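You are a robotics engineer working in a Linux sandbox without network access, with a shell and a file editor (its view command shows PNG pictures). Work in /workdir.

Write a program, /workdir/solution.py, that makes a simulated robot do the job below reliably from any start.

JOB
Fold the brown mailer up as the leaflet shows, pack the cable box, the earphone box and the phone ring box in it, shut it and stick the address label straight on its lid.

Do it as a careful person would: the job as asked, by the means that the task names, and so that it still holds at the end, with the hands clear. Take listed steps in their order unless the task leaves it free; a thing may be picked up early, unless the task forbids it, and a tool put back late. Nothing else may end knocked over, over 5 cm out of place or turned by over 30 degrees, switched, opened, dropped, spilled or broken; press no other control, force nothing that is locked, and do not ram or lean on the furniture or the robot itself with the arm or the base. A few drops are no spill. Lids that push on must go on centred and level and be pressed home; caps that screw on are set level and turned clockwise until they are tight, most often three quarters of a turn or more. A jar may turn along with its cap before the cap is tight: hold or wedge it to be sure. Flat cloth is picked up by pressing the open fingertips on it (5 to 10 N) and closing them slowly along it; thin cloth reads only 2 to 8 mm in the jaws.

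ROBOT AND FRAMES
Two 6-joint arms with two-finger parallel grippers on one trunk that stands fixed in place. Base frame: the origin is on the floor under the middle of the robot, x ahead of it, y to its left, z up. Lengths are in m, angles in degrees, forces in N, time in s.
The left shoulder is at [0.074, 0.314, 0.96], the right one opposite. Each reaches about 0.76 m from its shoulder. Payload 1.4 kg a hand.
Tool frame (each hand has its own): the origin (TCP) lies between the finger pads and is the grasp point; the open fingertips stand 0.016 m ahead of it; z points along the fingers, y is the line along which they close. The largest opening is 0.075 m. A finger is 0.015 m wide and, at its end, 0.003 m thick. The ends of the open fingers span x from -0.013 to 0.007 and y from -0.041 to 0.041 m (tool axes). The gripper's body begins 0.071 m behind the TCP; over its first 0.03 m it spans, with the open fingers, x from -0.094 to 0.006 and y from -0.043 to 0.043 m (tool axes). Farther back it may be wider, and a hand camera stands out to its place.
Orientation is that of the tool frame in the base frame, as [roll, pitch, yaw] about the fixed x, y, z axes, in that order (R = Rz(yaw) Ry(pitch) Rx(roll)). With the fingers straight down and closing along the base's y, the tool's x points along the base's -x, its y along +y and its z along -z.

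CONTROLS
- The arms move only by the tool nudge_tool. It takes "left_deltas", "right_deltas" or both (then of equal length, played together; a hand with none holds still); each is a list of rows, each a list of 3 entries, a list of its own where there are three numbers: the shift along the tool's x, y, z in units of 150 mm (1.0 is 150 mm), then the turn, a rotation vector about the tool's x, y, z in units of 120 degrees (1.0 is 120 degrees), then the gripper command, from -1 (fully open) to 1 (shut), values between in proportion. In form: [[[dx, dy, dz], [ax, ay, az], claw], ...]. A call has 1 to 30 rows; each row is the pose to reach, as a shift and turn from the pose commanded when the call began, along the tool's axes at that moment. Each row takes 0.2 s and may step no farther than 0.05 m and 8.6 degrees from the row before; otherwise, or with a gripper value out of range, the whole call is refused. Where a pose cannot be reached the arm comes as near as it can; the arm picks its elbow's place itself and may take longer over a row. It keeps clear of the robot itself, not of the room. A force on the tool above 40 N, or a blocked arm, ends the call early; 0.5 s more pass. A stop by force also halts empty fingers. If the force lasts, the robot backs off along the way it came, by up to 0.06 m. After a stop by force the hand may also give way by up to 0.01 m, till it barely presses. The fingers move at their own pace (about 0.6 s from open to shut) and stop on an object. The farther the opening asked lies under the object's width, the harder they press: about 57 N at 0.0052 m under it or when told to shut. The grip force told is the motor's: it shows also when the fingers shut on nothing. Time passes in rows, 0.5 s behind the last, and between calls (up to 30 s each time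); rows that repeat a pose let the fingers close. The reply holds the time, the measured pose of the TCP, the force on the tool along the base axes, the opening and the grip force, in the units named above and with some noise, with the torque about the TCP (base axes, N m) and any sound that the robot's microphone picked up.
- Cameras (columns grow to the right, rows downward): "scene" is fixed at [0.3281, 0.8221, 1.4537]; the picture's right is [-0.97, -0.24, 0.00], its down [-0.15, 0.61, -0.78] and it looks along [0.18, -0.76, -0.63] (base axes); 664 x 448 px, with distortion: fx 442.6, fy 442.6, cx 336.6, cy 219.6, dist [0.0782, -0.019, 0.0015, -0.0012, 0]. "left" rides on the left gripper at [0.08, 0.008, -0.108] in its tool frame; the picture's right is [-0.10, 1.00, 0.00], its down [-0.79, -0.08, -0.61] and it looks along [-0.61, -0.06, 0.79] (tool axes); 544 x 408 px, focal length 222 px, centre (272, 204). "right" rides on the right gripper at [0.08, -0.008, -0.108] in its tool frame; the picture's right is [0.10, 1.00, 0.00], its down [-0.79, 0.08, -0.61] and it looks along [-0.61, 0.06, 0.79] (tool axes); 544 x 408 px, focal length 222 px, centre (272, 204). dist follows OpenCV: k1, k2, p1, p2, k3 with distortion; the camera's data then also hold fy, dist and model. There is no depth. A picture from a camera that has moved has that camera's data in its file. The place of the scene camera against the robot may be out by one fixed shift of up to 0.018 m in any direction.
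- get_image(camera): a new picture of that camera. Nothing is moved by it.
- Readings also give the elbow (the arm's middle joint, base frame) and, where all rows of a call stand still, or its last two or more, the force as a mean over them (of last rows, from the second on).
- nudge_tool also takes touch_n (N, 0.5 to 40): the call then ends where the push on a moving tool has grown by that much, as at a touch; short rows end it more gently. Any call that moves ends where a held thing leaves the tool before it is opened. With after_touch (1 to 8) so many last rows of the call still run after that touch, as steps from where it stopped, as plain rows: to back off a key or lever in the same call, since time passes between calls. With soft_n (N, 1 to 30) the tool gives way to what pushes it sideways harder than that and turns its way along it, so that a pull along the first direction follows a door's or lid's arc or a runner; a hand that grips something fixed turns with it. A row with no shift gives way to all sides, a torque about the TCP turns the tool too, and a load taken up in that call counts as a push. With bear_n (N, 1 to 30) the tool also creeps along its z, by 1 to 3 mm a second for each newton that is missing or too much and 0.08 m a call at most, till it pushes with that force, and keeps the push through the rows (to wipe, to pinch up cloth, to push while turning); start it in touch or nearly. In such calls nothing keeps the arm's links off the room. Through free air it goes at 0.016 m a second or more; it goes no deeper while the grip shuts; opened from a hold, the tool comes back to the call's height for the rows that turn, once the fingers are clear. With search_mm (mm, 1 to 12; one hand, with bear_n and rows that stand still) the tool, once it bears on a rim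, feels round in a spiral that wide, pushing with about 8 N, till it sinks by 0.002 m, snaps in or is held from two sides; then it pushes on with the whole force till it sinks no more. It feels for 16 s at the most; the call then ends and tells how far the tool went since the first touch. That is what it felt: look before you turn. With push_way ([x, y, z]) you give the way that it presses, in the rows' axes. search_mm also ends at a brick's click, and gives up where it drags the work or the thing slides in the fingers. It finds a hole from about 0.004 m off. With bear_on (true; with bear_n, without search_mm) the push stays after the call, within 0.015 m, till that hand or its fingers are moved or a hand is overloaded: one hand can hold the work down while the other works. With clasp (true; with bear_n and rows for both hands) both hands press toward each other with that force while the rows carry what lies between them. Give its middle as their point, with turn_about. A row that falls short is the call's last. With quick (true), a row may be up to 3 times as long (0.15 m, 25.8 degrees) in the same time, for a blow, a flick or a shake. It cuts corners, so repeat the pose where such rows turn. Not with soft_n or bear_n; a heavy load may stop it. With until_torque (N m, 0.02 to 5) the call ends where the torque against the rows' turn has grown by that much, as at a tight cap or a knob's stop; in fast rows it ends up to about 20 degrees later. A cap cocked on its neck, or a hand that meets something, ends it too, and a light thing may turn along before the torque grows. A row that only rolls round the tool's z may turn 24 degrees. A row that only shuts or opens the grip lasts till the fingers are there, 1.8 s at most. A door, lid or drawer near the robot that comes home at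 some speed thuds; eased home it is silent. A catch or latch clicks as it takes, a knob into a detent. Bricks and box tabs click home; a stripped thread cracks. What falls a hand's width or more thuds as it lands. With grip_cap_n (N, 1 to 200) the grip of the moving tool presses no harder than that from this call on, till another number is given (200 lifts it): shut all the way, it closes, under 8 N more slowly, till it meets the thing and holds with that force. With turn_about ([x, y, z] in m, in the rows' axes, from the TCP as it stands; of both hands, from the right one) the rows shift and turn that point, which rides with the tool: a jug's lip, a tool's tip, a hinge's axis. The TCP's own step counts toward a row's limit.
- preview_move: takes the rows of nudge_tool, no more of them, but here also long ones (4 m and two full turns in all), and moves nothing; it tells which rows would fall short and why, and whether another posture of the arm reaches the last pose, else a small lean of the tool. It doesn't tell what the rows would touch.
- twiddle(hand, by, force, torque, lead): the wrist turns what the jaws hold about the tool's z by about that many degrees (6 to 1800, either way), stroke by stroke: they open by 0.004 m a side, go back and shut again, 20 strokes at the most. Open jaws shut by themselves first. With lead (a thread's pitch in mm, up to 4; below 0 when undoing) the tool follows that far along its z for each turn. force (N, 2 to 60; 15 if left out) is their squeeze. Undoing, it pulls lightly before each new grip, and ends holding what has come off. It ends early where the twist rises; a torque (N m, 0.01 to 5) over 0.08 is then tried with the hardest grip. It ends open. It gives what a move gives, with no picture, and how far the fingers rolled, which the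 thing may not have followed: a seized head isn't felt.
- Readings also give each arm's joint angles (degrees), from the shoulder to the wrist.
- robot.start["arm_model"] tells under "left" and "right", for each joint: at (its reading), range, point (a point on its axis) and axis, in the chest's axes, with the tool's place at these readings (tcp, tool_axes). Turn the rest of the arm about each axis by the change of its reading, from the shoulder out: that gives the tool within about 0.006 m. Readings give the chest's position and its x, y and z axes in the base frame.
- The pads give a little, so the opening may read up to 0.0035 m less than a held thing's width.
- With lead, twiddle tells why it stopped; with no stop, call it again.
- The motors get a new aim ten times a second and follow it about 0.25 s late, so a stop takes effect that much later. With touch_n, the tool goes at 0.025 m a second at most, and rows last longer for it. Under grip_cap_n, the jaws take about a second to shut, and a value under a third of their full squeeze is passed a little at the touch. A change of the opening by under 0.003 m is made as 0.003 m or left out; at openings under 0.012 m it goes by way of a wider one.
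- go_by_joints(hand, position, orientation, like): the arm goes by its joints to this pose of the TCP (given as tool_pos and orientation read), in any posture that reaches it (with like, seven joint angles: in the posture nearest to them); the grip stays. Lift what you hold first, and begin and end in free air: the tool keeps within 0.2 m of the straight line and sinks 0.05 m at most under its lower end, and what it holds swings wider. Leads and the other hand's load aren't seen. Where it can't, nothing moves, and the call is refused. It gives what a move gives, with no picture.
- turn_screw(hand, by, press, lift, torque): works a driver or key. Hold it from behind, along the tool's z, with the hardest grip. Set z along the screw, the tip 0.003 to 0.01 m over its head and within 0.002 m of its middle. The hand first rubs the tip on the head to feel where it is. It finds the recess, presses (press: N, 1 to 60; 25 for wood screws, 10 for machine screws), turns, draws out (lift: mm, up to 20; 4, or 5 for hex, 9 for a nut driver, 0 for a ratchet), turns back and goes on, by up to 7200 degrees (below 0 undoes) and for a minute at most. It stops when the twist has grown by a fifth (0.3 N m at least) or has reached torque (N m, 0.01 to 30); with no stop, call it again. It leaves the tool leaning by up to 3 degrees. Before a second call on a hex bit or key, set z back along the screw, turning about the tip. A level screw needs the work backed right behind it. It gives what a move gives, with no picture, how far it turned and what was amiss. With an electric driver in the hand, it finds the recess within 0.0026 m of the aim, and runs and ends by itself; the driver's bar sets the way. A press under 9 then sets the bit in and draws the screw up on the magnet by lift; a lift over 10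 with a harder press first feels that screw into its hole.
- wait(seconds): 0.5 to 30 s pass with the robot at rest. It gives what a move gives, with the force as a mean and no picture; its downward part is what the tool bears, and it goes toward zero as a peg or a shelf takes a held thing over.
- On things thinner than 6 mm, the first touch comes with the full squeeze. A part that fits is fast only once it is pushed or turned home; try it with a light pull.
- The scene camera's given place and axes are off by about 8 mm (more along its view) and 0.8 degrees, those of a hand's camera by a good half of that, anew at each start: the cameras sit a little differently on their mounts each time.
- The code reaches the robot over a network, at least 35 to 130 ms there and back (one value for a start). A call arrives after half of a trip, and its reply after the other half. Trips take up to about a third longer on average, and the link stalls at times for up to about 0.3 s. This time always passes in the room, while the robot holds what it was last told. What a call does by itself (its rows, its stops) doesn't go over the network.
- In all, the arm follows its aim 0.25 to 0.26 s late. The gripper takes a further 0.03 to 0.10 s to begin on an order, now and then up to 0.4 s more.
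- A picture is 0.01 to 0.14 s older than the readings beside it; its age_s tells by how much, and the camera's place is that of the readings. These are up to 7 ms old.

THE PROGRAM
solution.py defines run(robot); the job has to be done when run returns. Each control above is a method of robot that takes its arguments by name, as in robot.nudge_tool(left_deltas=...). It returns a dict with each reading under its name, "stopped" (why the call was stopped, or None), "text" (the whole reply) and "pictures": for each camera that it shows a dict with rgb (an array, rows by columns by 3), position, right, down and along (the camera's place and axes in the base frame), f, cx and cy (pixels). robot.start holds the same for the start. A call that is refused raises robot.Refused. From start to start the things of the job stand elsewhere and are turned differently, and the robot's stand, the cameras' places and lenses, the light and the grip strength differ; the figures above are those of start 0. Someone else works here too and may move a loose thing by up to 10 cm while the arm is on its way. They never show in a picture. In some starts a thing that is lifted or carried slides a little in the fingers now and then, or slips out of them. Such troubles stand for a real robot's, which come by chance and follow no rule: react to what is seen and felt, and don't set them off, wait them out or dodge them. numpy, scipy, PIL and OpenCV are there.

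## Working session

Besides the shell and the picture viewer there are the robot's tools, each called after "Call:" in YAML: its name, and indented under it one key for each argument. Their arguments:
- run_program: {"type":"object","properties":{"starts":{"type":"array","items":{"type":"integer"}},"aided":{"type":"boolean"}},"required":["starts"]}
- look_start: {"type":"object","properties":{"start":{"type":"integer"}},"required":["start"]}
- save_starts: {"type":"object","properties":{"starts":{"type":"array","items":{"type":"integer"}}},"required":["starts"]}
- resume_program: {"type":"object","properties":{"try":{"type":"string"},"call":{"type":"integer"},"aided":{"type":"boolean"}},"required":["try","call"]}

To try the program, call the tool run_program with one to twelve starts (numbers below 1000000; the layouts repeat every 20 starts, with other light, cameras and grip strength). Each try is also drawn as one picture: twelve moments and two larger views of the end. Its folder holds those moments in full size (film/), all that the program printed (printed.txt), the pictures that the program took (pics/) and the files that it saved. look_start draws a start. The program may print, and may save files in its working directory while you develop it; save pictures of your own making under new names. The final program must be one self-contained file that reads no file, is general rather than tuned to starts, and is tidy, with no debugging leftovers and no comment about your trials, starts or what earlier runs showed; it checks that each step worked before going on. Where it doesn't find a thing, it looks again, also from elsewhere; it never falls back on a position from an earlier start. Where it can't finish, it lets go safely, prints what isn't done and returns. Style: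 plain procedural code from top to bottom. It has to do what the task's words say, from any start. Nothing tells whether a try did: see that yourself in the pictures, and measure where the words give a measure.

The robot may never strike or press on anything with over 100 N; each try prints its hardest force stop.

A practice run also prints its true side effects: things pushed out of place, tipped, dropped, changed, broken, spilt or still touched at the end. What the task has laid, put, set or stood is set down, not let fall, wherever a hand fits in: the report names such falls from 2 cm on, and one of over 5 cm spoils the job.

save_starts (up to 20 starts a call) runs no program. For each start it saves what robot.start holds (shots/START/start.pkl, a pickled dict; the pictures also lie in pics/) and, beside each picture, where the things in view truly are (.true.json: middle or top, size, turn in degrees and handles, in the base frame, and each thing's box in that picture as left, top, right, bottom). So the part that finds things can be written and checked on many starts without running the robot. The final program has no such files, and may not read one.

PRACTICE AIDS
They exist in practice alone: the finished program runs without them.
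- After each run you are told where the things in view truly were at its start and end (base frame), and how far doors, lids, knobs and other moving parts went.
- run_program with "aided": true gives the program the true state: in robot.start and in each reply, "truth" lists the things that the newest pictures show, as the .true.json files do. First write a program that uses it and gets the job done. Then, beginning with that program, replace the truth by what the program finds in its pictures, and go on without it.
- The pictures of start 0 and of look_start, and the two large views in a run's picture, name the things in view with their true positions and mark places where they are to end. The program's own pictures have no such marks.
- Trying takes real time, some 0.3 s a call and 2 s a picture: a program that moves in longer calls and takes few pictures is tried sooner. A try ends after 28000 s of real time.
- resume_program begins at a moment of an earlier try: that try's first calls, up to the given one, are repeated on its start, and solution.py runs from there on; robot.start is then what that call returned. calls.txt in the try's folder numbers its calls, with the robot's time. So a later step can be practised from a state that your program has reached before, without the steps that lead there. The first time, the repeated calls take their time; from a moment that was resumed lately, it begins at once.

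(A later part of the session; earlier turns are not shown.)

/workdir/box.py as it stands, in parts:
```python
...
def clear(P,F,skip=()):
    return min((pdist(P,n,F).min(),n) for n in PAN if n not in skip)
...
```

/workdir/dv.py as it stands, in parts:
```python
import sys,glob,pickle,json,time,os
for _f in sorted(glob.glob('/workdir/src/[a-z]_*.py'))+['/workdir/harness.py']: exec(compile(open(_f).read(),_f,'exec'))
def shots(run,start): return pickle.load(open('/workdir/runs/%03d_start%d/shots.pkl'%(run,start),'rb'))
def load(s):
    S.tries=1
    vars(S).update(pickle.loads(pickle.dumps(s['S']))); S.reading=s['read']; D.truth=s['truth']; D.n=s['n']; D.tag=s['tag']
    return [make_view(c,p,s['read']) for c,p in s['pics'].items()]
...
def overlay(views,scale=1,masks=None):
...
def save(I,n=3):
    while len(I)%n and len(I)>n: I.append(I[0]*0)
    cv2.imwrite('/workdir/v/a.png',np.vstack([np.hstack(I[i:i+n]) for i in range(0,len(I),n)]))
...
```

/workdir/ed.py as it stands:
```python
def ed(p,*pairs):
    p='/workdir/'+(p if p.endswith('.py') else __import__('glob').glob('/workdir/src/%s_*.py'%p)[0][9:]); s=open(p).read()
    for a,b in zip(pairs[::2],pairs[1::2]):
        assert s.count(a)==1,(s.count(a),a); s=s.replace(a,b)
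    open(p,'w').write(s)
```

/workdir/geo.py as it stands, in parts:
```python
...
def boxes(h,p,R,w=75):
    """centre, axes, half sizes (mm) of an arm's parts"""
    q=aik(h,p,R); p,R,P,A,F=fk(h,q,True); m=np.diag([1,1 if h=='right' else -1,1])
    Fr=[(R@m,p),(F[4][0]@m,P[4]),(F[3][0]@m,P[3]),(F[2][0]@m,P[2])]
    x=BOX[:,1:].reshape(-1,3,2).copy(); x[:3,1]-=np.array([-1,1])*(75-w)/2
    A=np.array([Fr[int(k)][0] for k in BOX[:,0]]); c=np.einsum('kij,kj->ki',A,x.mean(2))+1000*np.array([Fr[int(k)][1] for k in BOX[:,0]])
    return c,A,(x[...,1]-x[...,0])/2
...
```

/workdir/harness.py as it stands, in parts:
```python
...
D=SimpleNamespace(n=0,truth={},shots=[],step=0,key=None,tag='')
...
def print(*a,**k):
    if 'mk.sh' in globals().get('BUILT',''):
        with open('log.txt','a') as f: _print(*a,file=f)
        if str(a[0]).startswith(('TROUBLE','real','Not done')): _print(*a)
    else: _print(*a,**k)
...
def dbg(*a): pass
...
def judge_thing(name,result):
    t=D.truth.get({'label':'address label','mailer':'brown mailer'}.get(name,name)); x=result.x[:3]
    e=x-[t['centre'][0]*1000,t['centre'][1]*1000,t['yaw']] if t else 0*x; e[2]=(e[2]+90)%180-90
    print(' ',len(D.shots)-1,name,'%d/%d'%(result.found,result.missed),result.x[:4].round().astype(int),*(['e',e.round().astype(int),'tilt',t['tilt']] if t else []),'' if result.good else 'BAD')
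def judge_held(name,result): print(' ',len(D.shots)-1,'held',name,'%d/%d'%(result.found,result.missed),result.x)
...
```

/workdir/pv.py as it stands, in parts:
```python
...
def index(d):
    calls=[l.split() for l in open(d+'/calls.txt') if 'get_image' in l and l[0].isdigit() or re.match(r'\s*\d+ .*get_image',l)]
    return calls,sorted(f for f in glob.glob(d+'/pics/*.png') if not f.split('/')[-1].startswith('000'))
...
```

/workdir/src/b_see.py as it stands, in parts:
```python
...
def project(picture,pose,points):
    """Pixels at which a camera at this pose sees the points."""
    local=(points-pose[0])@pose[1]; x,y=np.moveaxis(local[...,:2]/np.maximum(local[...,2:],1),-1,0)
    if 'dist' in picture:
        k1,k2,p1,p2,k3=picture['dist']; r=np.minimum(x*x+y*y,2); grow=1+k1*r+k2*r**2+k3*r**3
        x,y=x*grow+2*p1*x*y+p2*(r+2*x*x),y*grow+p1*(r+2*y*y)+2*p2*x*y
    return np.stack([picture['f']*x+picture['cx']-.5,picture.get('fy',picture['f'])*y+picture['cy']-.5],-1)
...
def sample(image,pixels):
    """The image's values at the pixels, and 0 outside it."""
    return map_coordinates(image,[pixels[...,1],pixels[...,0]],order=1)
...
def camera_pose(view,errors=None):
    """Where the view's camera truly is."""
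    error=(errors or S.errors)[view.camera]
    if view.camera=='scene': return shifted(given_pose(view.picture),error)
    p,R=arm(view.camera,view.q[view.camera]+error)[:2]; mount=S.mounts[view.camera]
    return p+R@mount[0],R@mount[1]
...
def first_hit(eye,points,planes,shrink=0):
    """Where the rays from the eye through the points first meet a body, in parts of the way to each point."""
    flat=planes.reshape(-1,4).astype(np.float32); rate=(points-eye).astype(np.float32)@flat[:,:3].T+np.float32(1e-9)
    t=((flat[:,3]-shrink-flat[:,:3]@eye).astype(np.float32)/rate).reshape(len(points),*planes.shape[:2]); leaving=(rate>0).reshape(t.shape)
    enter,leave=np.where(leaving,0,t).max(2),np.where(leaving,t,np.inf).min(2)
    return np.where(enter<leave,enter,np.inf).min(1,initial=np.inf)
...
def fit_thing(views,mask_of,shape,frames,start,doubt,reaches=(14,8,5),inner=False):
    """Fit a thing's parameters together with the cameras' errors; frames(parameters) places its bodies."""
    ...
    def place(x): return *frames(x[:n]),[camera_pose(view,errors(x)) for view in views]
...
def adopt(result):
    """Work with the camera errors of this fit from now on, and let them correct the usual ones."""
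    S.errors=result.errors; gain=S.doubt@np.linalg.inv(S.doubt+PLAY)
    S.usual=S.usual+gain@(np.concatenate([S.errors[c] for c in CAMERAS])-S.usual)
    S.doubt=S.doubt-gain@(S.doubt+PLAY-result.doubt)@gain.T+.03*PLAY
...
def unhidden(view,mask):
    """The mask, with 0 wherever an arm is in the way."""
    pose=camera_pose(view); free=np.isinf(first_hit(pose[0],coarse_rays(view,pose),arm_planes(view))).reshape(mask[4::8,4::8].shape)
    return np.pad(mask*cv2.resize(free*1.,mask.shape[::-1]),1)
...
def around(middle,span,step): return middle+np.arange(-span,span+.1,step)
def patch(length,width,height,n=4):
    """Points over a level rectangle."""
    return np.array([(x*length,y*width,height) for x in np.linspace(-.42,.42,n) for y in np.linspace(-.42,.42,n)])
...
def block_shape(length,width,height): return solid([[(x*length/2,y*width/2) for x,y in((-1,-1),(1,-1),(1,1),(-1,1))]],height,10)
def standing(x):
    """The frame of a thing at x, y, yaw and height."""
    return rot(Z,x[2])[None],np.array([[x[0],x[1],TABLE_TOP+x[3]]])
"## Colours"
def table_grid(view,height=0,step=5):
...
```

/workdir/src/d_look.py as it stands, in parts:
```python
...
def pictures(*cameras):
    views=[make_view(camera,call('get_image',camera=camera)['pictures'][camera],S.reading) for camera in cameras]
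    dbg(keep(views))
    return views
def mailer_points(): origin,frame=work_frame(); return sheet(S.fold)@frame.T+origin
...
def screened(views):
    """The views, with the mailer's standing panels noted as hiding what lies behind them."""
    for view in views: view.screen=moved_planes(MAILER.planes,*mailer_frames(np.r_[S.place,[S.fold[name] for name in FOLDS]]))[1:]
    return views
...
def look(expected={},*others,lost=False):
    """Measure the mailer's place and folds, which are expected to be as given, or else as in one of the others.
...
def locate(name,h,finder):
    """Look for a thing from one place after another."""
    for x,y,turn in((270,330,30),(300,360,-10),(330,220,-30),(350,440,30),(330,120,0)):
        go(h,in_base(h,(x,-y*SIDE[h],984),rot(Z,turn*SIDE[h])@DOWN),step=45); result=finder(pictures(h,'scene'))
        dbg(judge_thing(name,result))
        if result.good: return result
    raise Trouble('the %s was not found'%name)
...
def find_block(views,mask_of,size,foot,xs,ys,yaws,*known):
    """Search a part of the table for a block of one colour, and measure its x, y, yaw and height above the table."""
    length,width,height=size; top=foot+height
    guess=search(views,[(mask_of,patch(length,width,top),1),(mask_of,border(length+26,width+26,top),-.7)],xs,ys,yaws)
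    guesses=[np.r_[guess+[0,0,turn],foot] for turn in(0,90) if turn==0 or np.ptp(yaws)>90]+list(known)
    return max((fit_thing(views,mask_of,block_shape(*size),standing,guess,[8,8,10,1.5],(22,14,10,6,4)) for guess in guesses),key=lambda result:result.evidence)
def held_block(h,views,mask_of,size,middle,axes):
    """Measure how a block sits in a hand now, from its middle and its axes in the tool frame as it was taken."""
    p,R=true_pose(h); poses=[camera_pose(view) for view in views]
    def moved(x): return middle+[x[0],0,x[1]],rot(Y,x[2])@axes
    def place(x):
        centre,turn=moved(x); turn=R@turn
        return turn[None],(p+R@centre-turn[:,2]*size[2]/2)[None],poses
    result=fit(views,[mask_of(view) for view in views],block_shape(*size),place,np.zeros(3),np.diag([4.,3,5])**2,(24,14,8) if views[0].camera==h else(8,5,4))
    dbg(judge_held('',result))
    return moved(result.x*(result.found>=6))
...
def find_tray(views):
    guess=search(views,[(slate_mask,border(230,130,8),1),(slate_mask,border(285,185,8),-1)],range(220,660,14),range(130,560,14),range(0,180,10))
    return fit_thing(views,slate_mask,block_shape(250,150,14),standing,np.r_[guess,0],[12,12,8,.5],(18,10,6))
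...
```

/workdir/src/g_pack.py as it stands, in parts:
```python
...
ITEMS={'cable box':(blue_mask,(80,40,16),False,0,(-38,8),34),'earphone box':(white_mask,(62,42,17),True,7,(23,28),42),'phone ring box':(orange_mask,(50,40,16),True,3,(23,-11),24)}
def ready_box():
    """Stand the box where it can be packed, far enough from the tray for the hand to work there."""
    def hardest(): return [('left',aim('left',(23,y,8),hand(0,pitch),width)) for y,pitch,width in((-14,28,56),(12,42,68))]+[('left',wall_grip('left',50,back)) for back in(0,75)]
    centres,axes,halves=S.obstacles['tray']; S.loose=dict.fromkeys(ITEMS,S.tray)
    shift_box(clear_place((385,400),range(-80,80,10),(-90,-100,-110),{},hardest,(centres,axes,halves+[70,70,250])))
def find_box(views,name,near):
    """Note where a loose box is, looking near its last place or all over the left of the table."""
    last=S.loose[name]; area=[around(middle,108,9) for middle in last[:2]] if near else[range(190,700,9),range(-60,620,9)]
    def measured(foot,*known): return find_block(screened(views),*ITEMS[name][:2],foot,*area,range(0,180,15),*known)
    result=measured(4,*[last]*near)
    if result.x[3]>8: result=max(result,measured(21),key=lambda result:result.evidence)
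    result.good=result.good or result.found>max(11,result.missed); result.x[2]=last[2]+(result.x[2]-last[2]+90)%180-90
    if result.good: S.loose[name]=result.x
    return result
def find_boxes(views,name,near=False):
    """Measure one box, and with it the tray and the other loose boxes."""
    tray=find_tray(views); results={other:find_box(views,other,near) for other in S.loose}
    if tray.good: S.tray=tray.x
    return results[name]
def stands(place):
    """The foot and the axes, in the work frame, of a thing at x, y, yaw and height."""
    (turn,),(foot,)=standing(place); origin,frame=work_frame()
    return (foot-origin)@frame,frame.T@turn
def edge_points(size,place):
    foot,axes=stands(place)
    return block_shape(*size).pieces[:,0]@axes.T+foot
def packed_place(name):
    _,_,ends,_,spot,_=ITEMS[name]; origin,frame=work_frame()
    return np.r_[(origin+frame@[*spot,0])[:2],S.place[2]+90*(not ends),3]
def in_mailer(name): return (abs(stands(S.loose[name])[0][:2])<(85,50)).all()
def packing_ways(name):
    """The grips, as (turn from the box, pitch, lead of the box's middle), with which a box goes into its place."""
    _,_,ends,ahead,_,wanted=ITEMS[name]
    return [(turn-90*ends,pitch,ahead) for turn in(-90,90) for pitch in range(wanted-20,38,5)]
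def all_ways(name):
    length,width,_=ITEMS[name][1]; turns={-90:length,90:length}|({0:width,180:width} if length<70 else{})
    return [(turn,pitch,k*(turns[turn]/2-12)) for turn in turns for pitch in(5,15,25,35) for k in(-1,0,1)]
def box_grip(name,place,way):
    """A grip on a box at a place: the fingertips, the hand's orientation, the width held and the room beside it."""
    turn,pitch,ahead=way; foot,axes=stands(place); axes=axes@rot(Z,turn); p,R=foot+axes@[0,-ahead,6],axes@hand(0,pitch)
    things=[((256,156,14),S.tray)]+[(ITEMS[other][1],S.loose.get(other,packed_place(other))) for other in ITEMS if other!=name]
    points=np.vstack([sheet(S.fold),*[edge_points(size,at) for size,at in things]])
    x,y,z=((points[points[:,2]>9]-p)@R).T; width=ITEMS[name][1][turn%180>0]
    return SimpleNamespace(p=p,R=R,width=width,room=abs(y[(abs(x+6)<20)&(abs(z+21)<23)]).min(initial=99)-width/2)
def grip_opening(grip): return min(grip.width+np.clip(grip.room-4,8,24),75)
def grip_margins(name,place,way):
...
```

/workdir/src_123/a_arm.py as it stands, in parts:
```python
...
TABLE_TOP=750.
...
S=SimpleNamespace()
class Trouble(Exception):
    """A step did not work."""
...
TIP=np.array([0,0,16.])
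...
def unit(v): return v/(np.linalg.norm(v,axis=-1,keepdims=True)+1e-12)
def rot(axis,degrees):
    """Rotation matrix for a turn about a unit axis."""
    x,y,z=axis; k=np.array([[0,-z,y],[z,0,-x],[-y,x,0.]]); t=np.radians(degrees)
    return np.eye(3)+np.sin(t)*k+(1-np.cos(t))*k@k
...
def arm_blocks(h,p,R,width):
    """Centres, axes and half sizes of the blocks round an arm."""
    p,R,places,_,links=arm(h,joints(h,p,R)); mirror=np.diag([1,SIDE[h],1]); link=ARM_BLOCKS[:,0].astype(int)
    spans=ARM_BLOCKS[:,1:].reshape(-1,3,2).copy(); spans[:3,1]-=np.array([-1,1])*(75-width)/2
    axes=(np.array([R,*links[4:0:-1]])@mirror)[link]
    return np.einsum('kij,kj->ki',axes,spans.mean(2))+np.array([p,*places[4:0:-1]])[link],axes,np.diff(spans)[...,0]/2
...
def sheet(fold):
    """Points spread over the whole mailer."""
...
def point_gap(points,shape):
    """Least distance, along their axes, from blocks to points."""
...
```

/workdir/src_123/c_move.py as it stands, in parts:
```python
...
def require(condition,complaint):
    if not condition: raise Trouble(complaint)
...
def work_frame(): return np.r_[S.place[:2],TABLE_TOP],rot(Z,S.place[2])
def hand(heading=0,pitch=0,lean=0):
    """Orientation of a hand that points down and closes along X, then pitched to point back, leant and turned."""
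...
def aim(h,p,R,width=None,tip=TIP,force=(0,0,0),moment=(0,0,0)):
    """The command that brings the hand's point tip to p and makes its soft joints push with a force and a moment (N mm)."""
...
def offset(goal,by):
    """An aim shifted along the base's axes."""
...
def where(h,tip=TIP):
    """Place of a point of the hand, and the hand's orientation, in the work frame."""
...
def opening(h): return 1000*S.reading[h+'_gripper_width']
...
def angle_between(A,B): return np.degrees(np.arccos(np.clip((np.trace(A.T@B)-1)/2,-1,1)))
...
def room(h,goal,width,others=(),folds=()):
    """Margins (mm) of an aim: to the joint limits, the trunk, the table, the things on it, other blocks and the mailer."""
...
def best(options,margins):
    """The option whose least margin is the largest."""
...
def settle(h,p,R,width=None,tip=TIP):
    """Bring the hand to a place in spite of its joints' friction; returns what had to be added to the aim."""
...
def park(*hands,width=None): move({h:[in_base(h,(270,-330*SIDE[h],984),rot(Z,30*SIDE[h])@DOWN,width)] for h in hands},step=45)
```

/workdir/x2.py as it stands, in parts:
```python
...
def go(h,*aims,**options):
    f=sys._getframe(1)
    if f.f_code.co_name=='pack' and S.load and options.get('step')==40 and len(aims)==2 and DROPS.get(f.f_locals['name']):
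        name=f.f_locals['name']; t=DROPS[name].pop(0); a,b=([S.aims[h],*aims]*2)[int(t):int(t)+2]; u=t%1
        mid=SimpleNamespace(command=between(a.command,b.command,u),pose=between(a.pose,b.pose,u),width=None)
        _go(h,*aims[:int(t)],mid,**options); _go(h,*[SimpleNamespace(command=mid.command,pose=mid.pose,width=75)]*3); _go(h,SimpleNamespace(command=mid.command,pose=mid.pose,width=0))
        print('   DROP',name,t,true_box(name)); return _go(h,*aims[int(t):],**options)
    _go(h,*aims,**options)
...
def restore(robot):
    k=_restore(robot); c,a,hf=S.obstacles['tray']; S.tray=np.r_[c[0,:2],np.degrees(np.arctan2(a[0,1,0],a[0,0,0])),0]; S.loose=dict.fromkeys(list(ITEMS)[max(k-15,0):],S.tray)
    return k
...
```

```bash
cd /workdir; cp -r src src_127; python3 - <<'E'
s=open('src/g_pack.py').read()
head=s[:s.index('def find_box(')].replace("S.loose=dict.fromkeys(ITEMS,S.tray)","S.loose=dict.fromkeys(ITEMS,np.r_[S.tray,0,0]); S.packed={}")
body='''def find_box(views,name,near):
    """Note how a loose box lies, looking near its last place or all over the left of the table."""
    mask,size=ITEMS[name][:2]; last=S.loose[name]; area=[around(middle,108,9) for middle in last[:2]] if near else[range(190,700,9),range(-60,620,9)]
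    result=find_block(screened(views),mask,size,4,*area,range(0,180,15),*[last[:4]]*near); result.x=np.r_[result.x,0,0]
    if result.x[3]>8 or result.missed>.2*result.found or not is_flat(last):
        result=max(result,find_leaning(views,mask,size,result.x[:2],*[last]*near),key=lambda other:other.evidence+6*(other is result))
    half_turns=round((last[2]-result.x[2])/180); result.x[2]+=180*half_turns; result.x[4:]*=(-1)**half_turns
    result.good=result.good or result.found>max(11,result.missed)
    if result.good: S.loose[name]=result.x
    return result
def find_boxes(views,name,near=False):
    """Measure one box, and with it the tray and the other loose boxes."""
    tray=find_tray(views); results={other:find_box(views,other,near) for other in S.loose}
    if tray.good: S.tray=tray.x
    return results[name]
def lies(size,place):
    """The middle and the axes of a block in the work frame."""
    (turn,),(foot,)=tilted(size,place); origin,frame=work_frame()
    return (foot+size[2]/2*turn[:,2]-origin)@frame,frame.T@turn
def edge_points(size,place):
    middle,axes=lies(size,place)
    return (block_shape(*size).pieces[:,0]-size[2]/2*Z)@axes.T+middle
def is_flat(place): return np.hypot(*place[4:])<16
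def in_mailer(name): return (abs(lies(ITEMS[name][1],S.loose[name])[0][:2])<(80,48)).all()
def packing_ways(name,place):
    """The grips, as (axis, its sense, pitch, lead of the box's middle), with which a box goes into its place."""
    _,_,ends,ahead,_,wanted=ITEMS[name]
    return [(1-ends,sense,pitch,ahead) for sense in(-1,1) for pitch in range(wanted-20,38,5) if is_flat(place)]
def all_ways(name,place):
    size=ITEMS[name][1]; level=[k for k,rise in enumerate(lies(size,place)[1][2]) if size[k]<70 and abs(rise)<.55]
    return [(k,sense,pitch,lead*(size[k==0]/2-12)) for k in level for sense in(-1,1) for pitch in(5,15,25,35) for lead in(-1,0,1)]
def grip_at(name,p,R,width):
    """A grip on a box: the fingertips, the hand's orientation, the width held and the room beside it."""
    things=[((256,156,14),np.r_[S.tray,0,0])]+[(ITEMS[other][1],place) for other,place in S.loose.items() if other!=name]
    points=np.vstack([sheet(S.fold),*S.packed.values(),*[edge_points(*thing) for thing in things]])
    x,y,z=((points[points[:,2]>9]-p)@R).T
    return SimpleNamespace(p=p,R=R,width=width,room=abs(y[(abs(x+6)<20)&(abs(z+21)<23)]).min(initial=99)-width/2)
def box_grip(name,place,way):
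    k,sense,pitch,ahead=way; size=ITEMS[name][1]; middle,axes=lies(size,place)
    across,along=sense*axes[:,k],axes[:,int(k==0)]; back=unit(np.cross(Z,across))
    R=np.c_[across,back,np.cross(across,back)]@hand(0,pitch)
    return grip_at(name,middle-ahead*np.sign(along@(back+Z/4))*along-2*Z,R,size[k])
def grip_opening(grip): return min(grip.width+np.clip(grip.room-4,8,24),75)
def grip_margins(grip):
    h='left'; width=grip_opening(grip); card=mailer_points(); back=50*grip.R[:,2]
    aims=[aim(h,grip.p+up,grip.R) for up in(0*Z,30*Z-back,90*Z-back)]
    free=[min(*(margin+extra for margin,extra in zip(room(h,goal,width),(0,15,0))),point_gap(card,arm_blocks(h,*goal.pose,width))) for goal in aims]
    return free+[8*(grip.room-13)]
def free_way(name,place,ways):
    """The best of these grips on a box at a place, and its least margin."""
    def margins(way): return grip_margins(box_grip(name,place,way))+[70-2*abs(way[2]-ITEMS[name][5])-2*max(abs(way[3])-7,0)]
    options=ways(name,place)
    if not options: return None,-99
    way=best(options,margins)
    try: return way,min(margins(way))
    except Trouble: return None,-99
def grasp(name,ways):
    """Close the left hand on a box in one of these ways and return the grip, or None if no way is free."""
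    h='left'
    for _ in range(4):
        way,margin=free_way(name,S.loose[name],ways)
        dbg(print('   way',name,way,'margin %.0f'%margin,way and 'room %.0f'%box_grip(name,S.loose[name],way).room))
        if margin<0: return None
        planned=box_grip(name,S.loose[name],way); high=aim(h,planned.p+30*Z-50*planned.R[:,2],planned.R,grip_opening(planned))
        go(h,offset(high,40*Z),high,step=40); go(h,aim(h,planned.p+30*Z,planned.R),step=20); result=find_boxes(pictures(h,'scene'),name,True)
        dbg(judge_thing(name,result))
        require(result.good or in_mailer(name),'the %s was not seen from close by'%name)
        if result.good: adopt(result)
        grip=box_grip(name,S.loose[name],way); p,R=grip.p,grip.R
        if np.linalg.norm(p-planned.p)<10 and angle_between(R,planned.R)<10 and grip.room>10 and way in ways(name,S.loose[name]): break
        go(h,high,offset(high,40*Z))
    else: raise Trouble('the %s does not lie still'%name)
    trim=settle(h,p+20*Z,R,grip_opening(grip))*[1,1,0]; go(h,aim(h,p+trim,R),step=8); go(h,*[aim(h,p+trim,R,0)]*2,grip_cap_n=12)
    require(-5<opening(h)-grip.width<1.5,'the %s is not between the fingers'%name)
    return grip
def lift_box(name,grip):
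    """Lift the box in the left hand; returns its middle and its axes in the tool frame."""
    h='left'; (tool,R),(middle,axes)=where(h,0*Z),lies(ITEMS[name][1],S.loose[name])
    way=[aim(h,grip.p+up,grip.R) for up in(0*Z,65*Z,80*Z-40*grip.R[:,2])]
    S.way_back[h]=way[::-1]; go(h,*way[1:],step=25); require(opening(h)>grip.width-6,'the %s slipped out'%name)
    return (middle-tool)@R*[1,0,1],R.T@axes
def set_aside(name):
    """Lay a box flat across the tray where there is most room, if it can be taken at all."""
    h='left'; size=ITEMS[name][1]; grip=grasp(name,all_ways)
    if not grip: return False
    middle,held=lift_box(name,grip); places=[np.r_[S.tray+[*along*rot(Z,S.tray[2])[:2,0],90,5],0,0] for along in range(-84,85,12)]
    apart=[min([np.linalg.norm((place-at)[:2])-48 for other,at in S.loose.items() if other!=name]+[free_way(name,place,packing_ways)[1]]) for place in places]
    turns=[(tilt,rot(axis,tilt)@np.diag([a,b,a*b])@held.T) for axis in(X,Y) for tilt in(-50,-25,0,25,50) for a in(-1,1) for b in(-1,1) if tilt or axis is X]
    def laying(k,turn):
        centre,axes=lies(size,places[k]); R=axes@turn
        return grip_at(name,centre+(abs(R@held)[2]@size-size[2])/2*Z+R@(TIP-middle),R,grip.width)
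    def margins(option):
        k,(tilt,turn)=option; goal=laying(k,turn)
        return grip_margins(goal)+[apart[k],135-angle_between(grip.R,goal.R),60-abs(tilt)]
    option=best([(k,(tilt,turn)) for k in range(len(places)) for tilt,turn in turns if turn[2,2]<-.6],margins)
    k,(_,turn)=option; goal=laying(k,turn); p,R=goal.p,goal.R
    dbg(print('   set aside',name,places[k],option[1][0],np.round(margins(option))))
    go(h,aim(h,p+80*Z-40*R[:,2],R),aim(h,p+25*Z,R),step=30); go(h,aim(h,p,R),step=8)
    require(opening(h)>grip.width-6,'the %s slipped out'%name); S.loose[name]=places[k]; S.way_back.clear()
    go(h,*[aim(h,p+up,R,min(grip.width+10,75)) for up in(0*Z,0*Z,10*Z-25*R[:,2],80*Z-40*R[:,2])],step=20,grip_cap_n=200)
    return True
def pick(name):
    """Lift a box, laying it or its neighbour aside first if need be; returns how it is held, or None if it cannot be taken."""
    for _ in range(4):
        grip=grasp(name,packing_ways)
        if grip: return lift_box(name,grip)
        nearest=sorted(S.loose,key=lambda other:np.linalg.norm((S.loose[other]-S.loose[name])[:2]))
        if not any(set_aside(other) for other in nearest[:1 if in_mailer(name) else 2]): return None
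def find_inside(name):
    """Look into the mailer for a box, however it may lie; returns whether it is there."""
    h='left'; S.loose[name]=np.r_[S.place,3,0,0]; go(h,aim(h,(0,-15,125),hand(0,20),75),step=40); look()
    result=find_box(pictures(h,'scene'),name,True)
    dbg(judge_thing(name,result))
    return result.good and in_mailer(name)
def is_placed(name,wanted):
    """Whether a box is seen where it was put in the mailer."""
    mask,size=ITEMS[name][:2]; views=screened(pictures('left','scene'))
    result=fit_thing(views,mask,block_shape(*size),standing,wanted,[5,5,6,1],(18,10,6))
    dbg(judge_thing(name,result))
    (turn,),(foot,)=standing(result.x); top=patch(*size,7)@turn.T+foot
    shown=max((sample(mask(view),project(view.picture,camera_pose(view),top))>0).mean() for view in views)
    return result.found>=6 and shown>.2 and(abs(result.x-wanted)<(12,12,20,6)).all()
def note_packed(name):
    points=edge_points(ITEMS[name][1],S.loose[name]); require(points[:,2].max()<57,'the %s sticks out of the mailer'%name)
    S.packed[name]=points; del S.loose[name]
def pack(name):
    h='left'; mask,size,ends,_,(x,y),pitch=ITEMS[name]; width=size[not ends]
    R=hand(0,pitch,-4*np.sign(x)*(y>0)); side=aim(h,(-230,-30,130),hand(0,20))
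    if not S.load or opening(h)<width-6:
        S.load=None; S.way_back.clear(); inside=False
        if name in S.tried: go(h,side,step=40); inside=find_inside(name)
        if name in S.tried and not inside: go(h,side,step=40)
        if not inside: locate(name,h,lambda views:find_boxes(views,name))
        S.tried.add(name); S.load=pick(name)
        if not S.load: require(in_mailer(name),'the %s does not lie free'%name); note_packed(name); go(h,side,step=40); return
    go(h,*[side]*(where(h)[0][0]<-90),aim(h,(x,-30,125),R),step=40); require(opening(h)>width-6,'the %s slipped out'%name); look()
    middle,axes=held_block(h,pictures(h),mask,size,*S.load); below=np.vstack([4*Z+(x,y,0),*S.packed.values()])
    floor=below[(abs(below[:,:2]-(x,y))<(width/2+4,size[ends]/2-7)).all(1),2].max(); p=np.array([x,y,floor+abs(R@axes)[2]@size/2])
    go(h,aim(h,p+70*Z-10*Y,R,tip=middle),step=20); go(h,*[aim(h,p+step,R,tip=middle) for step in((0,-10,17),(0,-2,3),(0,0,0))],step=10)
    require(opening(h)>width-6,'the %s slipped out'%name); S.load=None; S.way_back.clear()
    go(h,*[aim(h,p+step,R,width+6,middle) for step in((0,0,0),(0,0,0),(0,0,20),(0,-30-y,114-floor))],step=20,grip_cap_n=200); look()
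    origin,frame=work_frame(); S.loose[name]=np.r_[(origin+frame@p)[:2],S.place[2]+90*(not ends),floor-1,0,0]
    require(is_placed(name,S.loose[name][:4]) or find_inside(name),'the %s is not in the mailer'%name); note_packed(name); go(h,side,step=40)
'''
open('src/g_pack.py','w').write(head+body)
from ed import ed
ed('d','def held_block(','''def find_leaning(views,mask_of,size,near,*known):
    """Measure a block that may lean, stand on edge or lie on another, from the space that its colour fills in all views."""
    corner=np.r_[near-88,TABLE_TOP]; cells=corner+4*np.mgrid[:45,:45,:28].reshape(3,-1).T; filled=np.zeros(len(cells))
    for view in views:
        pose=camera_pose(view); filled+=sample(unhidden(view,mask_of(view)),project(view.picture,pose,cells)+1)*(first_hit(pose[0],cells,view.screen)>1)
    shape=block_shape(*size); points=.9*(shape.pieces[::2,0]-size[2]/2*Z); shifts=np.array(list(itertools.product(range(-42,43,7),range(-42,43,7),(4,21)))); guesses=list(known)
    for tilts in[(0,0),*[(tilt,0) for tilt in(20,40,60,90)],*[(0,tilt) for tilt in(25,50,90)]]:
        turns=np.array([tilted(size,(0,0,yaw,0,*tilts))[0][0] for yaw in range(0,360,12)]); middles=shifts+[88,88,abs(turns[0,2])@size/2]
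        at=(middles[:,None,None]+points@turns.transpose(0,2,1))/4; scores=map_coordinates(filled.reshape(45,45,28),np.moveaxis(at,-1,0),order=1).sum(2)
        i,k=np.unravel_index(scores.argmax(),scores.shape); guesses.append(np.r_[middles[i,:2]+corner[:2],12*k,middles[i,2]-size[2]/2,tilts])
    return max((fit_thing(views,mask_of,shape,lambda x:tilted(size,x),guess,[6,6,8,4,8,8],(18,12,7,4)) for guess in guesses),key=lambda result:result.evidence)
def held_block(''')
ed('b','''"## Colours"''','''def tilted(size,x):
    """The frame of a block at x, y, yaw and height that is then tilted about its middle, along and across."""
    turn=rot(Z,x[2])@rot(Y,x[4])@rot(X,x[5])
    return turn[None],(np.array([x[0],x[1],TABLE_TOP+x[3]])+size[2]/2*(Z-turn[:,2]))[None]
"## Colours"''')
ed('harness.py',"result.x[:4].round().astype(int),*(['e',e.round().astype(int),'tilt',t['tilt']]","result.x[:6].round().astype(int),*(['e',e.round().astype(int),'z %.0f'%(t['centre'][2]*1000-758),'tilt',t['tilt']]")
ed('x2.py',"S.loose=dict.fromkeys(list(ITEMS)[max(k-15,0):],S.tray)","S.loose=dict.fromkeys(list(ITEMS)[max(k-15,0):],np.r_[S.tray,0,0]); S.packed=getattr(S,'packed',{})","len(aims)==2 and","aims and f.f_lasti<D.__dict__.setdefault('lasti',f.f_lasti)+1 and")
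E
cat > k24.py <<'E'
from dv import *
from multiprocessing import Pool
def job(a):
    run,start,i=a; s=shots(run,start)[i]; views=load(s); out=[]
    S.loose={n:np.r_[p,0,0][:6] for n,p in S.loose.items()}
    for name in S.loose:
        t=s['truth'].get(name)
        if not t or t['t']<s['n']-3 or not(3<t['tilt']<177 or t['centre'][2]>.77): continue
        S.loose[name]=np.r_[np.array(t['centre'][:2])*1000+[20,-20],0,3,0,0]
        t0=time.time(); r=find_box(views,name,True); turn=tilted(ITEMS[name][1],r.x)[0][0]
        out.append('%s %d %s %s %d/%d ev%.0f %s e%s tilt %.0f true %d %s %.1fs'%(run,i,s['tag'][:22],name[:5],r.found,r.missed,r.evidence,r.x.round(),(np.r_[r.x[:2],r.x[3]+758]-np.array(t['centre'])*1000).round(),np.degrees(np.arccos(abs(turn[2,2]))),min(t['tilt'],180-t['tilt']),'' if r.good else 'BAD',time.time()-t0))
    return out
J=[]
for a in sys.argv[1:]:
    run,start=map(int,a.split(':')); J+=[(run,start,i) for i,s in enumerate(shots(run,start)) if set(s['pics'])=={'left','scene'}]
with Pool(4) as p:
    for o in p.imap(job,J):
        for l in o: print(l)
E
OMP_NUM_THREADS=1 python3 k24.py 127:301 126:301
```

```text
127 5 is_packed<put_right<pa cable 46/1 ev102 [399. -18.   0.  30. -47.   4.] e[ 5. -3. -0.] tilt 48 true 47  2.6s
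127 11 is_packed<put_right<pa earph 23/1 ev40 [408. 335. -31.   4.  -0.  -0.] e[ 14. -12.  -9.] tilt 0 true 26  0.5s
127 12 put_right<pack earph 24/0 ev41 [408. 336. -31.   4.  -0.  -0.] e[ 14. -11.  -9.] tilt 0 true 26  0.5s
127 13 locate<pack earph 43/0 ev66 [405. 339. -32.   6.  -0.  -0.] e[11. -8. -7.] tilt 0 true 26  0.6s
127 14 grasp<set_aside<<genex earph 43/0 ev102 [403. 344. -31.  13.  -0. -26.] e[ 9. -3.  0.] tilt 26 true 26  2.4s
127 15 grasp<set_aside<<genex earph 42/0 ev101 [403. 344. -31.  13.  -0. -26.] e[ 9. -3. -0.] tilt 26 true 26  2.4s
127 16 grasp<set_aside<<genex earph 44/0 ev102 [403. 345. -31.  13.   0. -27.] e[ 9. -2.  0.] tilt 27 true 26  2.2s
127 21 is_packed<put_right<pa earph 31/0 ev62 [372. -11. -88.  17.   7. -48.] e[21. -3.  2.] tilt 49 true 37  2.3s
127 22 put_right<pack earph 27/0 ev56 [372.  -9.  84.  17.   2.  49.] e[21. -1.  2.] tilt 49 true 37  2.3s
127 26 is_packed<put_right<pa earph 26/0 ev51 [373. -12. -90.  16.   6. -50.] e[22. -4.  1.] tilt 50 true 37  2.2s
127 27 put_right<pack earph 26/0 ev53 [372. -12. -89.  16.   7. -50.] e[21. -4.  1.] tilt 50 true 37  2.4s
127 31 is_packed<put_right<pa earph 27/0 ev55 [372.  -9.  85.  17.   2.  50.] e[21. -1.  2.] tilt 50 true 37  3.3s
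127 32 put_right<pack earph 26/0 ev56 [372. -10.  85.  17.   1.  50.] e[21. -2.  2.] tilt 50 true 37  3.2s
127 33 locate<pack earph 0/0 ev0 [380. -46.  15.   4.   0.   0.] e[ 29. -38. -11.] tilt 0 true 37 BAD 0.2s
127 34 grasp<set_aside<<genex earph 7/1 ev8 [386. -41.  33.   4.   0.   0.] e[ 35. -33. -11.] tilt 0 true 37  0.6s
127 35 grasp<set_aside<<genex earph 1/0 ev-1 [366. -28.  -2.   3.   0.   0.] e[ 15. -20. -12.] tilt 0 true 37 BAD 0.2s
127 36 grasp<set_aside<<genex earph 7/0 ev13 [373.   0.   1.  23.  39.  -1.] e[22.  8.  8.] tilt 39 true 37  2.6s
127 37 grasp<set_aside<<genex earph 2/0 ev-1 [367. -27.  -1.   3.   0.   0.] e[ 16. -19. -12.] tilt 0 true 37 BAD 0.2s
126 5 is_packed<pack cable 28/0 ev57 [410. 354. -17.   5.  -0.  -0.] e[ 18. -22. -16.] tilt 0 true 0  0.2s
126 6 pack cable 28/0 ev57 [410. 354. -17.   5.  -0.  -0.] e[ 18. -22. -16.] tilt 0 true 0  0.3s
126 7 locate<pack cable 48/0 ev107 [399. 372. -16.  22.  -4.  -1.] e[ 7. -4.  1.] tilt 4 true 0  1.7s
126 8 grasp<pick<pack cable 37/7 ev80 [402. 370. -15.  20.  -1.   0.] e[10. -6. -1.] tilt 1 true 0  1.5s
```

```bash
cd /workdir; cat > k25.py <<'E'
from dv import *
for d in sorted(glob.glob('runs/112_*')):
    sh=pickle.load(open(d+'/shots.pkl','rb')); s=[s for s in sh if s['tag'].startswith('look<pack')]
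    if not s: continue
    load(s[1]); out=[]
    for heading,pitch,p in((0,20,(0,-15,125)),(-90,0,(20,-20,125)),(-60,0,(20,-20,125)),(-45,0,(20,-10,125)),(60,0,(-20,-20,125)),(90,0,(-20,-20,125))):
        try:
            g=aim('left',p,hand(heading,pitch),75); m=room('left',g,75,(),[{}]); cam=((g.pose[0]+g.pose[1]@S.mounts['left'][0])-work_frame()[0])@work_frame()[1]
            out.append('%d:%s'%(heading,np.round(np.array(m)[[0,1,4]] if len(m)>1 else m)))
            if d[-3:]=='200': print(heading,cam)
        except Trouble: out.append('%d:-'%heading)
    print(d[-3:],S.place.round(),*out)
s=shots(127,301)[22]; views=load(s); name='earphone box'; S.loose={name:np.r_[S.place,3,0,0]}; r=find_box(views,name,True); print(r.x)
fit_thing(views,white_mask,block_shape(62,42,17),lambda x:tilted((62,42,17),x),r.x,[1]*6,(4,)); save(overlay(views,1.4),2)
E
python3 k25.py
```

```text
0 [  -3.3 -128.4  210.9]
-90 [-57.2 -16.7 244.6]
-60 [-48.5 -55.7 244.6]
60 [ 45.2 -61.5 244.6]
90 [ 57.2 -23.3 244.6]
200 [383. -26. -89.] 0:[ 85. 102.  14.] -90:[ 11. 156.  24.] -60:[-6.] -45:- 60:[ 51. 128. -21.] 90:[-43.]
207 [386. -75. -89.] 0:[45. 99. 11.] -90:- -60:- -45:- 60:[ 30. 134. -21.] 90:[-64.]
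209 [401. -77. -99.] 0:[ 44. 121.  10.] -90:- -60:- -45:- 60:[ 31. 135. -21.] 90:[-19.]
216 [383. -15. -89.] 0:[94. 98. 14.] -90:[ 20. 145.  27.] -60:[ 11. 138. -21.] -45:[-2.] 60:[ 53. 127. -21.] 90:[-41.]
301 [383. -58. -89.] 0:[61. 97.  9.] -90:- -60:- -45:- 60:[ 43. 126. -21.] 90:[-51.]
304 [386. -75. -99.] 0:[ 53. 106.  10.] -90:- -60:- -45:- 60:[ 39. 126. -21.] 90:[-23.]
305 [384. -66. -89.] 0:[53. 98. 12.] -90:- -60:- -45:- 60:[ 41. 122. -21.] 90:[-53.]
306 [386.  -5. -89.] 0:[100. 102.  11.] -90:[ 26. 139.  20.] -60:[ 17. 137. -21.] -45:[  9. 130. -21.] 60:[ 51. 136. -21.] 90:[-42.]
308 [384.   6. -89.] 0:[109. 103.  10.] -90:[ 35. 138.  17.] -60:[ 25. 139. -21.] -45:[ 18. 132. -21.] 60:[ 57. 144. -21.] 90:[-37.]
310 [384.   1. -89.] 0:[105. 109.  12.] -90:[ 31. 145.  20.] -60:[ 22. 135. -21.] -45:[ 14. 127. -21.] 60:[ 59. 125. -21.] 90:[-34.]
317 [383. -46. -89.] 0:[70. 94.  9.] -90:- -60:- -45:- 60:[ 46. 121. -21.] 90:[-48.]
318 [386. -66. -89.] 0:[ 51. 120.  10.] -90:- -60:- -45:- 60:[ 34. 139. -21.] 90:[-54.]
[372.2  -8.  -95.8  17.1  -2.5 -49.1]
```

View /workdir/v/a.png

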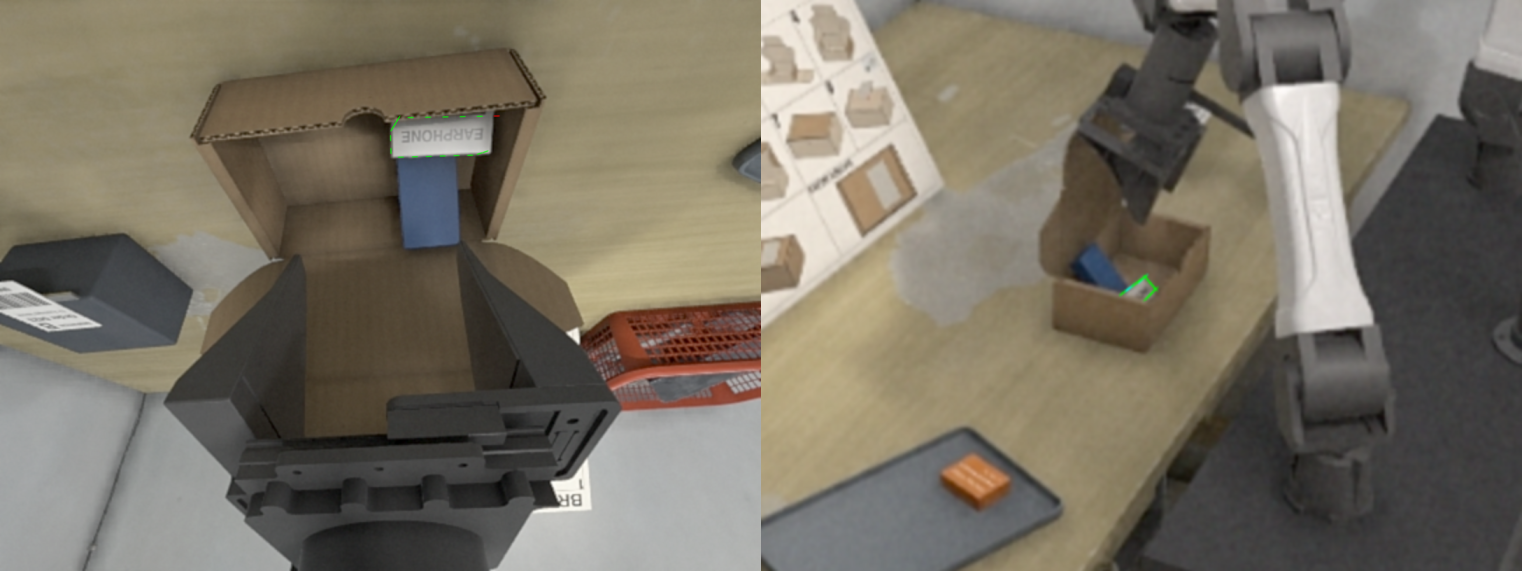

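```bash
cd /workdir; cat > k25.py <<'E'
from dv import *
for d in sorted(glob.glob('runs/112_*'))+sorted(glob.glob('runs/103_*')):
    sh=pickle.load(open(d+'/shots.pkl','rb')); s=[s for s in sh if s['tag'].startswith('look<pack')]
    if not s: continue
    load(s[1]); out=[]
    for heading,pitch,p in((0,0,(0,-15,150)),(0,0,(0,-15,190)),(0,0,(-40,-5,200)),(30,0,(-40,-15,200)),(0,-10,(0,0,200))):
        try:
            g=aim('left',p,hand(heading,pitch),75); m=room('left',g,75,(),[{}]); cam=((g.pose[0]+g.pose[1]@S.mounts['left'][0])-work_frame()[0])@work_frame()[1]
            out.append('%s'%(np.round(np.array(m)[[0,1,4]] if len(m)>1 else m)))
            if d[-3:]=='200': print(heading,cam)
        except Trouble: out.append('-')
    print(d[-3:],S.place.round(),*out)
E
python3 k25.py
```

```text
0 [ -3.3 -92.2 269.6]
0 [-43.3 -82.2 319.6]
30 [ -4.3 -83.5 319.6]
200 [383. -26. -89.] [ 10. 144.   5.] - [-15.] [  8. 173. 105.] -
207 [386. -75. -89.] - - - [-30.] -
209 [401. -77. -99.] - - - - -
216 [383. -15. -89.] [ 17. 141.   5.] [-22.] [-9.] [ 11. 174. 105.] -
301 [383. -58. -89.] - - - [-14.] -
304 [386. -75. -99.] - - - - -
305 [384. -66. -89.] - - - [-16.] -
306 [386.  -5. -89.] [ 22. 142.   5.] [-13.] [-4.] [ 13. 174. 105.] -
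308 [384.   6. -89.] [ 28. 143.   5.] [-4.] [  2. 182. 105.] [ 17. 180. 105.] -
310 [384.   1. -89.] [ 24. 174.   5.] [-9.] [-2.] [ 14. 164. 105.] -
317 [383. -46. -89.] [-14.] - [-45.] [-5.] -
318 [386. -66. -89.] - - - [-34.] -
103 [385. -78. -89.] - - - [-35.] -
114 [383. -26. -89.] [ 10. 141.   5.] - [-16.] [  7. 177. 105.] -
0 [ -3.3 -92.2 269.6]
0 [-43.3 -82.2 319.6]
30 [ -4.3 -83.5 319.6]
200 [382. -28. -89.] [ 10. 168.   5.] - [-16.] [  7. 173. 105.] -
202 [383. -77. -89.] - - - [-25.] -
211 [383.   5. -90.] [ 28. 176.   5.] [-4.] [  2. 162. 105.] [ 17. 169. 105.] -
212 [398. -75. -99.] - - - - -
213 [385. -76. -89.] - - - [-32.] -
215 [ 402.  -76. -109.] - - - - -
216 [385. -14. -89.] [ 17. 141.   5.] [-22.] [-9.] [ 11. 174. 105.] -
219 [385. -27. -89.] [  7. 157.   5.] - [-19.] [  5. 161. 105.] -
```

```bash
cd /workdir; cat > k25.py <<'E'
from dv import *
ST=[]
for d in sorted(glob.glob('runs/112_*'))+sorted(glob.glob('runs/103_*')):
    sh=pickle.load(open(d+'/shots.pkl','rb')); s=[s for s in sh if s['tag'].startswith('look<pack')]
    if s: ST.append((s[1]['S'],s[1]['read']))
for h,opts in (('right',[(hd,pt,(x,y,125)) for hd in(45,60,75,90) for pt in(0,15) for x,y in((60,-20),(100,-10),(130,0))]),('left',[(hd,pt,(x,y,z)) for hd in(-30,30,45,60) for pt in(0,10) for x,y,z in((-20,-45,110),(-10,-20,90),(-140,0,125))])):
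  for heading,pitch,p in opts:
    M=[]
    for st,r in ST:
        vars(S).update(st); S.reading=r
        try:
            g=aim(h,p,hand(heading,pitch),75); m=room(h,g,75,(),[{}]); cam=((g.pose[0]+g.pose[1]@S.mounts[h][0])-work_frame()[0])@work_frame()[1]; M.append(min(m))
        except Trouble: M.append(-99)
    if np.median(M)>0: print(h,heading,pitch,p,cam.round(),np.sort(M)[[0,2,10]].round())
E
python3 k25.py
```

```text
right 45 15 (100, -10, 125) [181. -82. 220.] [3. 3. 4.]
right 45 15 (130, 0, 125) [211. -72. 220.] [13. 13. 16.]
right 60 15 (100, -10, 125) [197. -59. 220.] [-2. -2.  1.]
right 60 15 (130, 0, 125) [227. -49. 220.] [13. 13. 15.]
right 75 15 (130, 0, 125) [236. -22. 220.] [10. 10. 11.]
right 90 0 (60, -20, 125) [140. -14. 245.] [13. 15. 20.]
right 90 15 (60, -20, 125) [168. -14. 220.] [13. 15. 20.]
right 90 15 (130, 0, 125) [238.   6. 220.] [3. 3. 3.]
left -30 10 (-140, 0, 125) [-195.  -90.  239.] [-0.  2.  5.]
left 30 0 (-140, 0, 125) [-101.  -74.  255.] [15. 43. 44.]
left 30 10 (-140, 0, 125) [-90. -93. 239.] [42. 43. 44.]
left 45 0 (-140, 0, 125) [-83. -61. 255.] [23. 43. 44.]
left 45 10 (-20, -45, 110) [  52. -121.  224.] [-4. -3.  0.]
left 45 10 (-140, 0, 125) [-68. -76. 239.] [41. 43. 44.]
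left 60 0 (-20, -45, 110) [ 51. -89. 240.] [-1.  1.  3.]
left 60 0 (-140, 0, 125) [-69. -44. 255.] [32. 45. 49.]
left 60 10 (-20, -45, 110) [  70. -100.  224.] [6. 8. 9.]
left 60 10 (-140, 0, 125) [-50. -55. 239.] [29. 31. 33.]
```

```bash
cd /workdir; python3 - <<'E'
from ed import ed
ed('x2.py',"aims and f.f_lasti<D.__dict__.setdefault('lasti',f.f_lasti)+1 and","len(aims)==2 and")
ed('g',"""    h='left'; S.loose[name]=np.r_[S.place,3,0,0]; go(h,aim(h,(0,-15,125),hand(0,20),75),step=40); look()
    result=find_box(pictures(h,'scene'),name,True)
""","""    beside('left'); way=[aim('right',p,hand(90),75) for p in((200,-40,150),(65,-22,125))]
    go('right',*way,step=35); look(); views=pictures('right','scene'); go('right',way[0],step=35); park('right')
    go('left',aim('left',(0,-15,125),hand(0,20),75),step=40); look(); S.loose[name]=np.r_[S.place,3,0,0]
    result=find_box(views+pictures('left'),name,True)
""",
"""def find_inside(name):""","""def beside(): return aim('left',(-230,-30,130),hand(0,20))
def find_inside(name):""",
"beside('left');","go('left',beside(),step=40);",
"; side=aim(h,(-230,-30,130),hand(0,20))","",
"""        S.load=None; S.way_back.clear(); inside=False
        if name in S.tried: go(h,side,step=40); inside=find_inside(name)
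        if name in S.tried and not inside: go(h,side,step=40)
        if not inside: locate(name,h,lambda views:find_boxes(views,name))
""","""        S.load=None; S.way_back.clear()
        if not(name in S.tried and find_inside(name)): locate(name,h,lambda views:find_boxes(views,name))
""",
"""    return result.good and in_mailer(name)
""","""    if result.good and in_mailer(name): return True
    go('left',beside(),step=40)
    return False
""",
"note_packed(name); go(h,side,step=40); return","return note_packed(name)",
"note_packed(name); go(h,side,step=40)\n","note_packed(name)\n",
"S.packed[name]=points; del S.loose[name]","S.packed[name]=points; del S.loose[name]; go('left',beside(),step=40)",
"*[side]*(where(h)[0][0]<-90)","*[beside()]*(not in_mailer(name))",
"""go(h,aim(h,planned.p+30*Z,planned.R),step=20); result=find_boxes(pictures(h,'scene'),name,True)
        dbg(judge_thing(name,result))
        require(result.good or in_mailer(name),'the %s was not seen from close by'%name)
        if result.good: adopt(result)
""","""go(h,aim(h,planned.p+30*Z,planned.R),step=20)
        if not in_mailer(name):
            result=find_boxes(pictures(h,'scene'),name,True)
            dbg(judge_thing(name,result))
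            require(result.good,'the %s was not seen from close by'%name); adopt(result)
""")
E
grep -n "def find_inside" -A12 src/g_pack.py; cat rr.sh; sed -n 1,40p reh.py | cut -c1-200
```

```text
119:def find_inside(name):
120-    """Look into the mailer for a box, however it may lie; returns whether it is there."""
121-    go('left',beside(),step=40); way=[aim('right',p,hand(90),75) for p in((200,-40,150),(65,-22,125))]
122-    go('right',*way,step=35); look(); views=pictures('right','scene'); go('right',way[0],step=35); park('right')
123-    go('left',aim('left',(0,-15,125),hand(0,20),75),step=40); look(); S.loose[name]=np.r_[S.place,3,0,0]
124-    result=find_box(views+pictures('left'),name,True)
125-    dbg(judge_thing(name,result))
126-    if result.good and in_mailer(name): return True
127-    go('left',beside(),step=40)
128-    return False
129-def is_placed(name,wanted):
130-    """Whether a box is seen where it was put in the mailer."""
131-    mask,size=ITEMS[name][:2]; views=screened(pictures('left','scene'))
#!/bin/bash
cd /workdir; export OMP_NUM_THREADS=1 OPENBLAS_NUM_THREADS=1
python3 reh.py $1 0 1 2 3 4 5 6 7 8 9 $2 $3 > r1.txt & python3 reh.py $1 10 11 12 13 14 15 16 17 18 19 $2 $3 > r2.txt; wait; cat r1.txt r2.txt | cut -c1-200 | grep -v "^   .*: $"
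import sys,glob,pickle,time,traceback
def dbg(*a): pass
_p=print
def print(*a,**k):
    if k: _p(*a,**k)
for _f in sorted(glob.glob('/workdir/src/[a-z]_*.py')): exec(compile(open(_f).read(),_f,'exec'))
np.set_printoptions(precision=0,suppress=True,linewidth=200)
SKIP=[]; O=pickle.load(open('/workdir/obst.pkl','rb')); M={}; G=SimpleNamespace(step="",k=0,things=None,verbose=False,item=None)
def low(key,v):
    f=sys._getframe(2)
    while f.f_code.co_name in('go','park','settle','move'): f=f.f_back
    if v<M.get(key,(99,))[0] and (key[:4],f.f_code.co_name,f.f_lineno) not in SKIP and (key[:4],f.f_code.co_name) not in(*[('card',n) for n in('take_wall','rock','hold_lid','push_flap','stick_label')]
def move(paths,step=30,**options):
    rows={h:rows_along(S.aims[h],aims,step) for h,aims in paths.items()}; n=max(map(len,rows.values())); origin,frame=work_frame()
    athome=G.home(); card=sheet(S.fold)@frame.T+origin if athome or G.step not in('pack','stick_label') else G.card; athome|=G.step in('pack','stick_label'); G.rows+=n+3
    for i in range(n):
        at={h:rows[h][min(i,len(rows[h])-1)] if h in rows else S.aims[h] for h in HANDS}; sl={h:min(slack(h,*at[h].command),slack(h,*at[h].pose)) for h in HANDS}
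        for h in rows: low('slack '+h[0],slack(h,*at[h].command))
        if min(sl.values())<-50: continue
        C={h:arm_blocks(h,*at[h].command,at[h].width) for h in HANDS}; low('hands',gap(C['left'],C['right']))
        for h in rows:
            T=arm_blocks(h,*at[h].pose,at[h].width); low('trunk '+h[0],gap(some(C[h],slice(9)),TRUNK)); low('table '+h[0],gap(some(T,slice(2,None)),TABLE))
            for name,shape in G.things.items():
                if not((name=='tray' and G.step=='pack') or (name=='feeder' and G.step=='stick_label')): low(name+' '+h[0],gap(T,shape))
            if athome and step>=25 and i<n-1 and h not in S.grips: low('card '+h[0],point_gap(card,some(T,slice(1,None))))
    S.aims|={h:rows[h][-1] for h in rows}
def true_pose(h): return S.aims[h].pose
def look(expected={},*others,lost=False):
    S.fold=S.fold|expected; origin,frame=work_frame(); S.clicked=True; G.place=S.place; G.card=sheet(S.fold)@frame.T+origin
    for name,shape in G.things.items(): low('mailer-'+name,point_gap(sheet(S.fold)@frame.T+origin,shape))
    for h in S.grips: note_grip(h,S.grips[h][0])
def rest(t): G.rows+=5*t
def has_label(): return True
def require(*a): pass
def opening(h): return 8 if G.step!='pack' else 99
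def pictures(*a): return []
def adopt(r): pass
_w=work_at
def work_at(*a):
    _w(*a)
```

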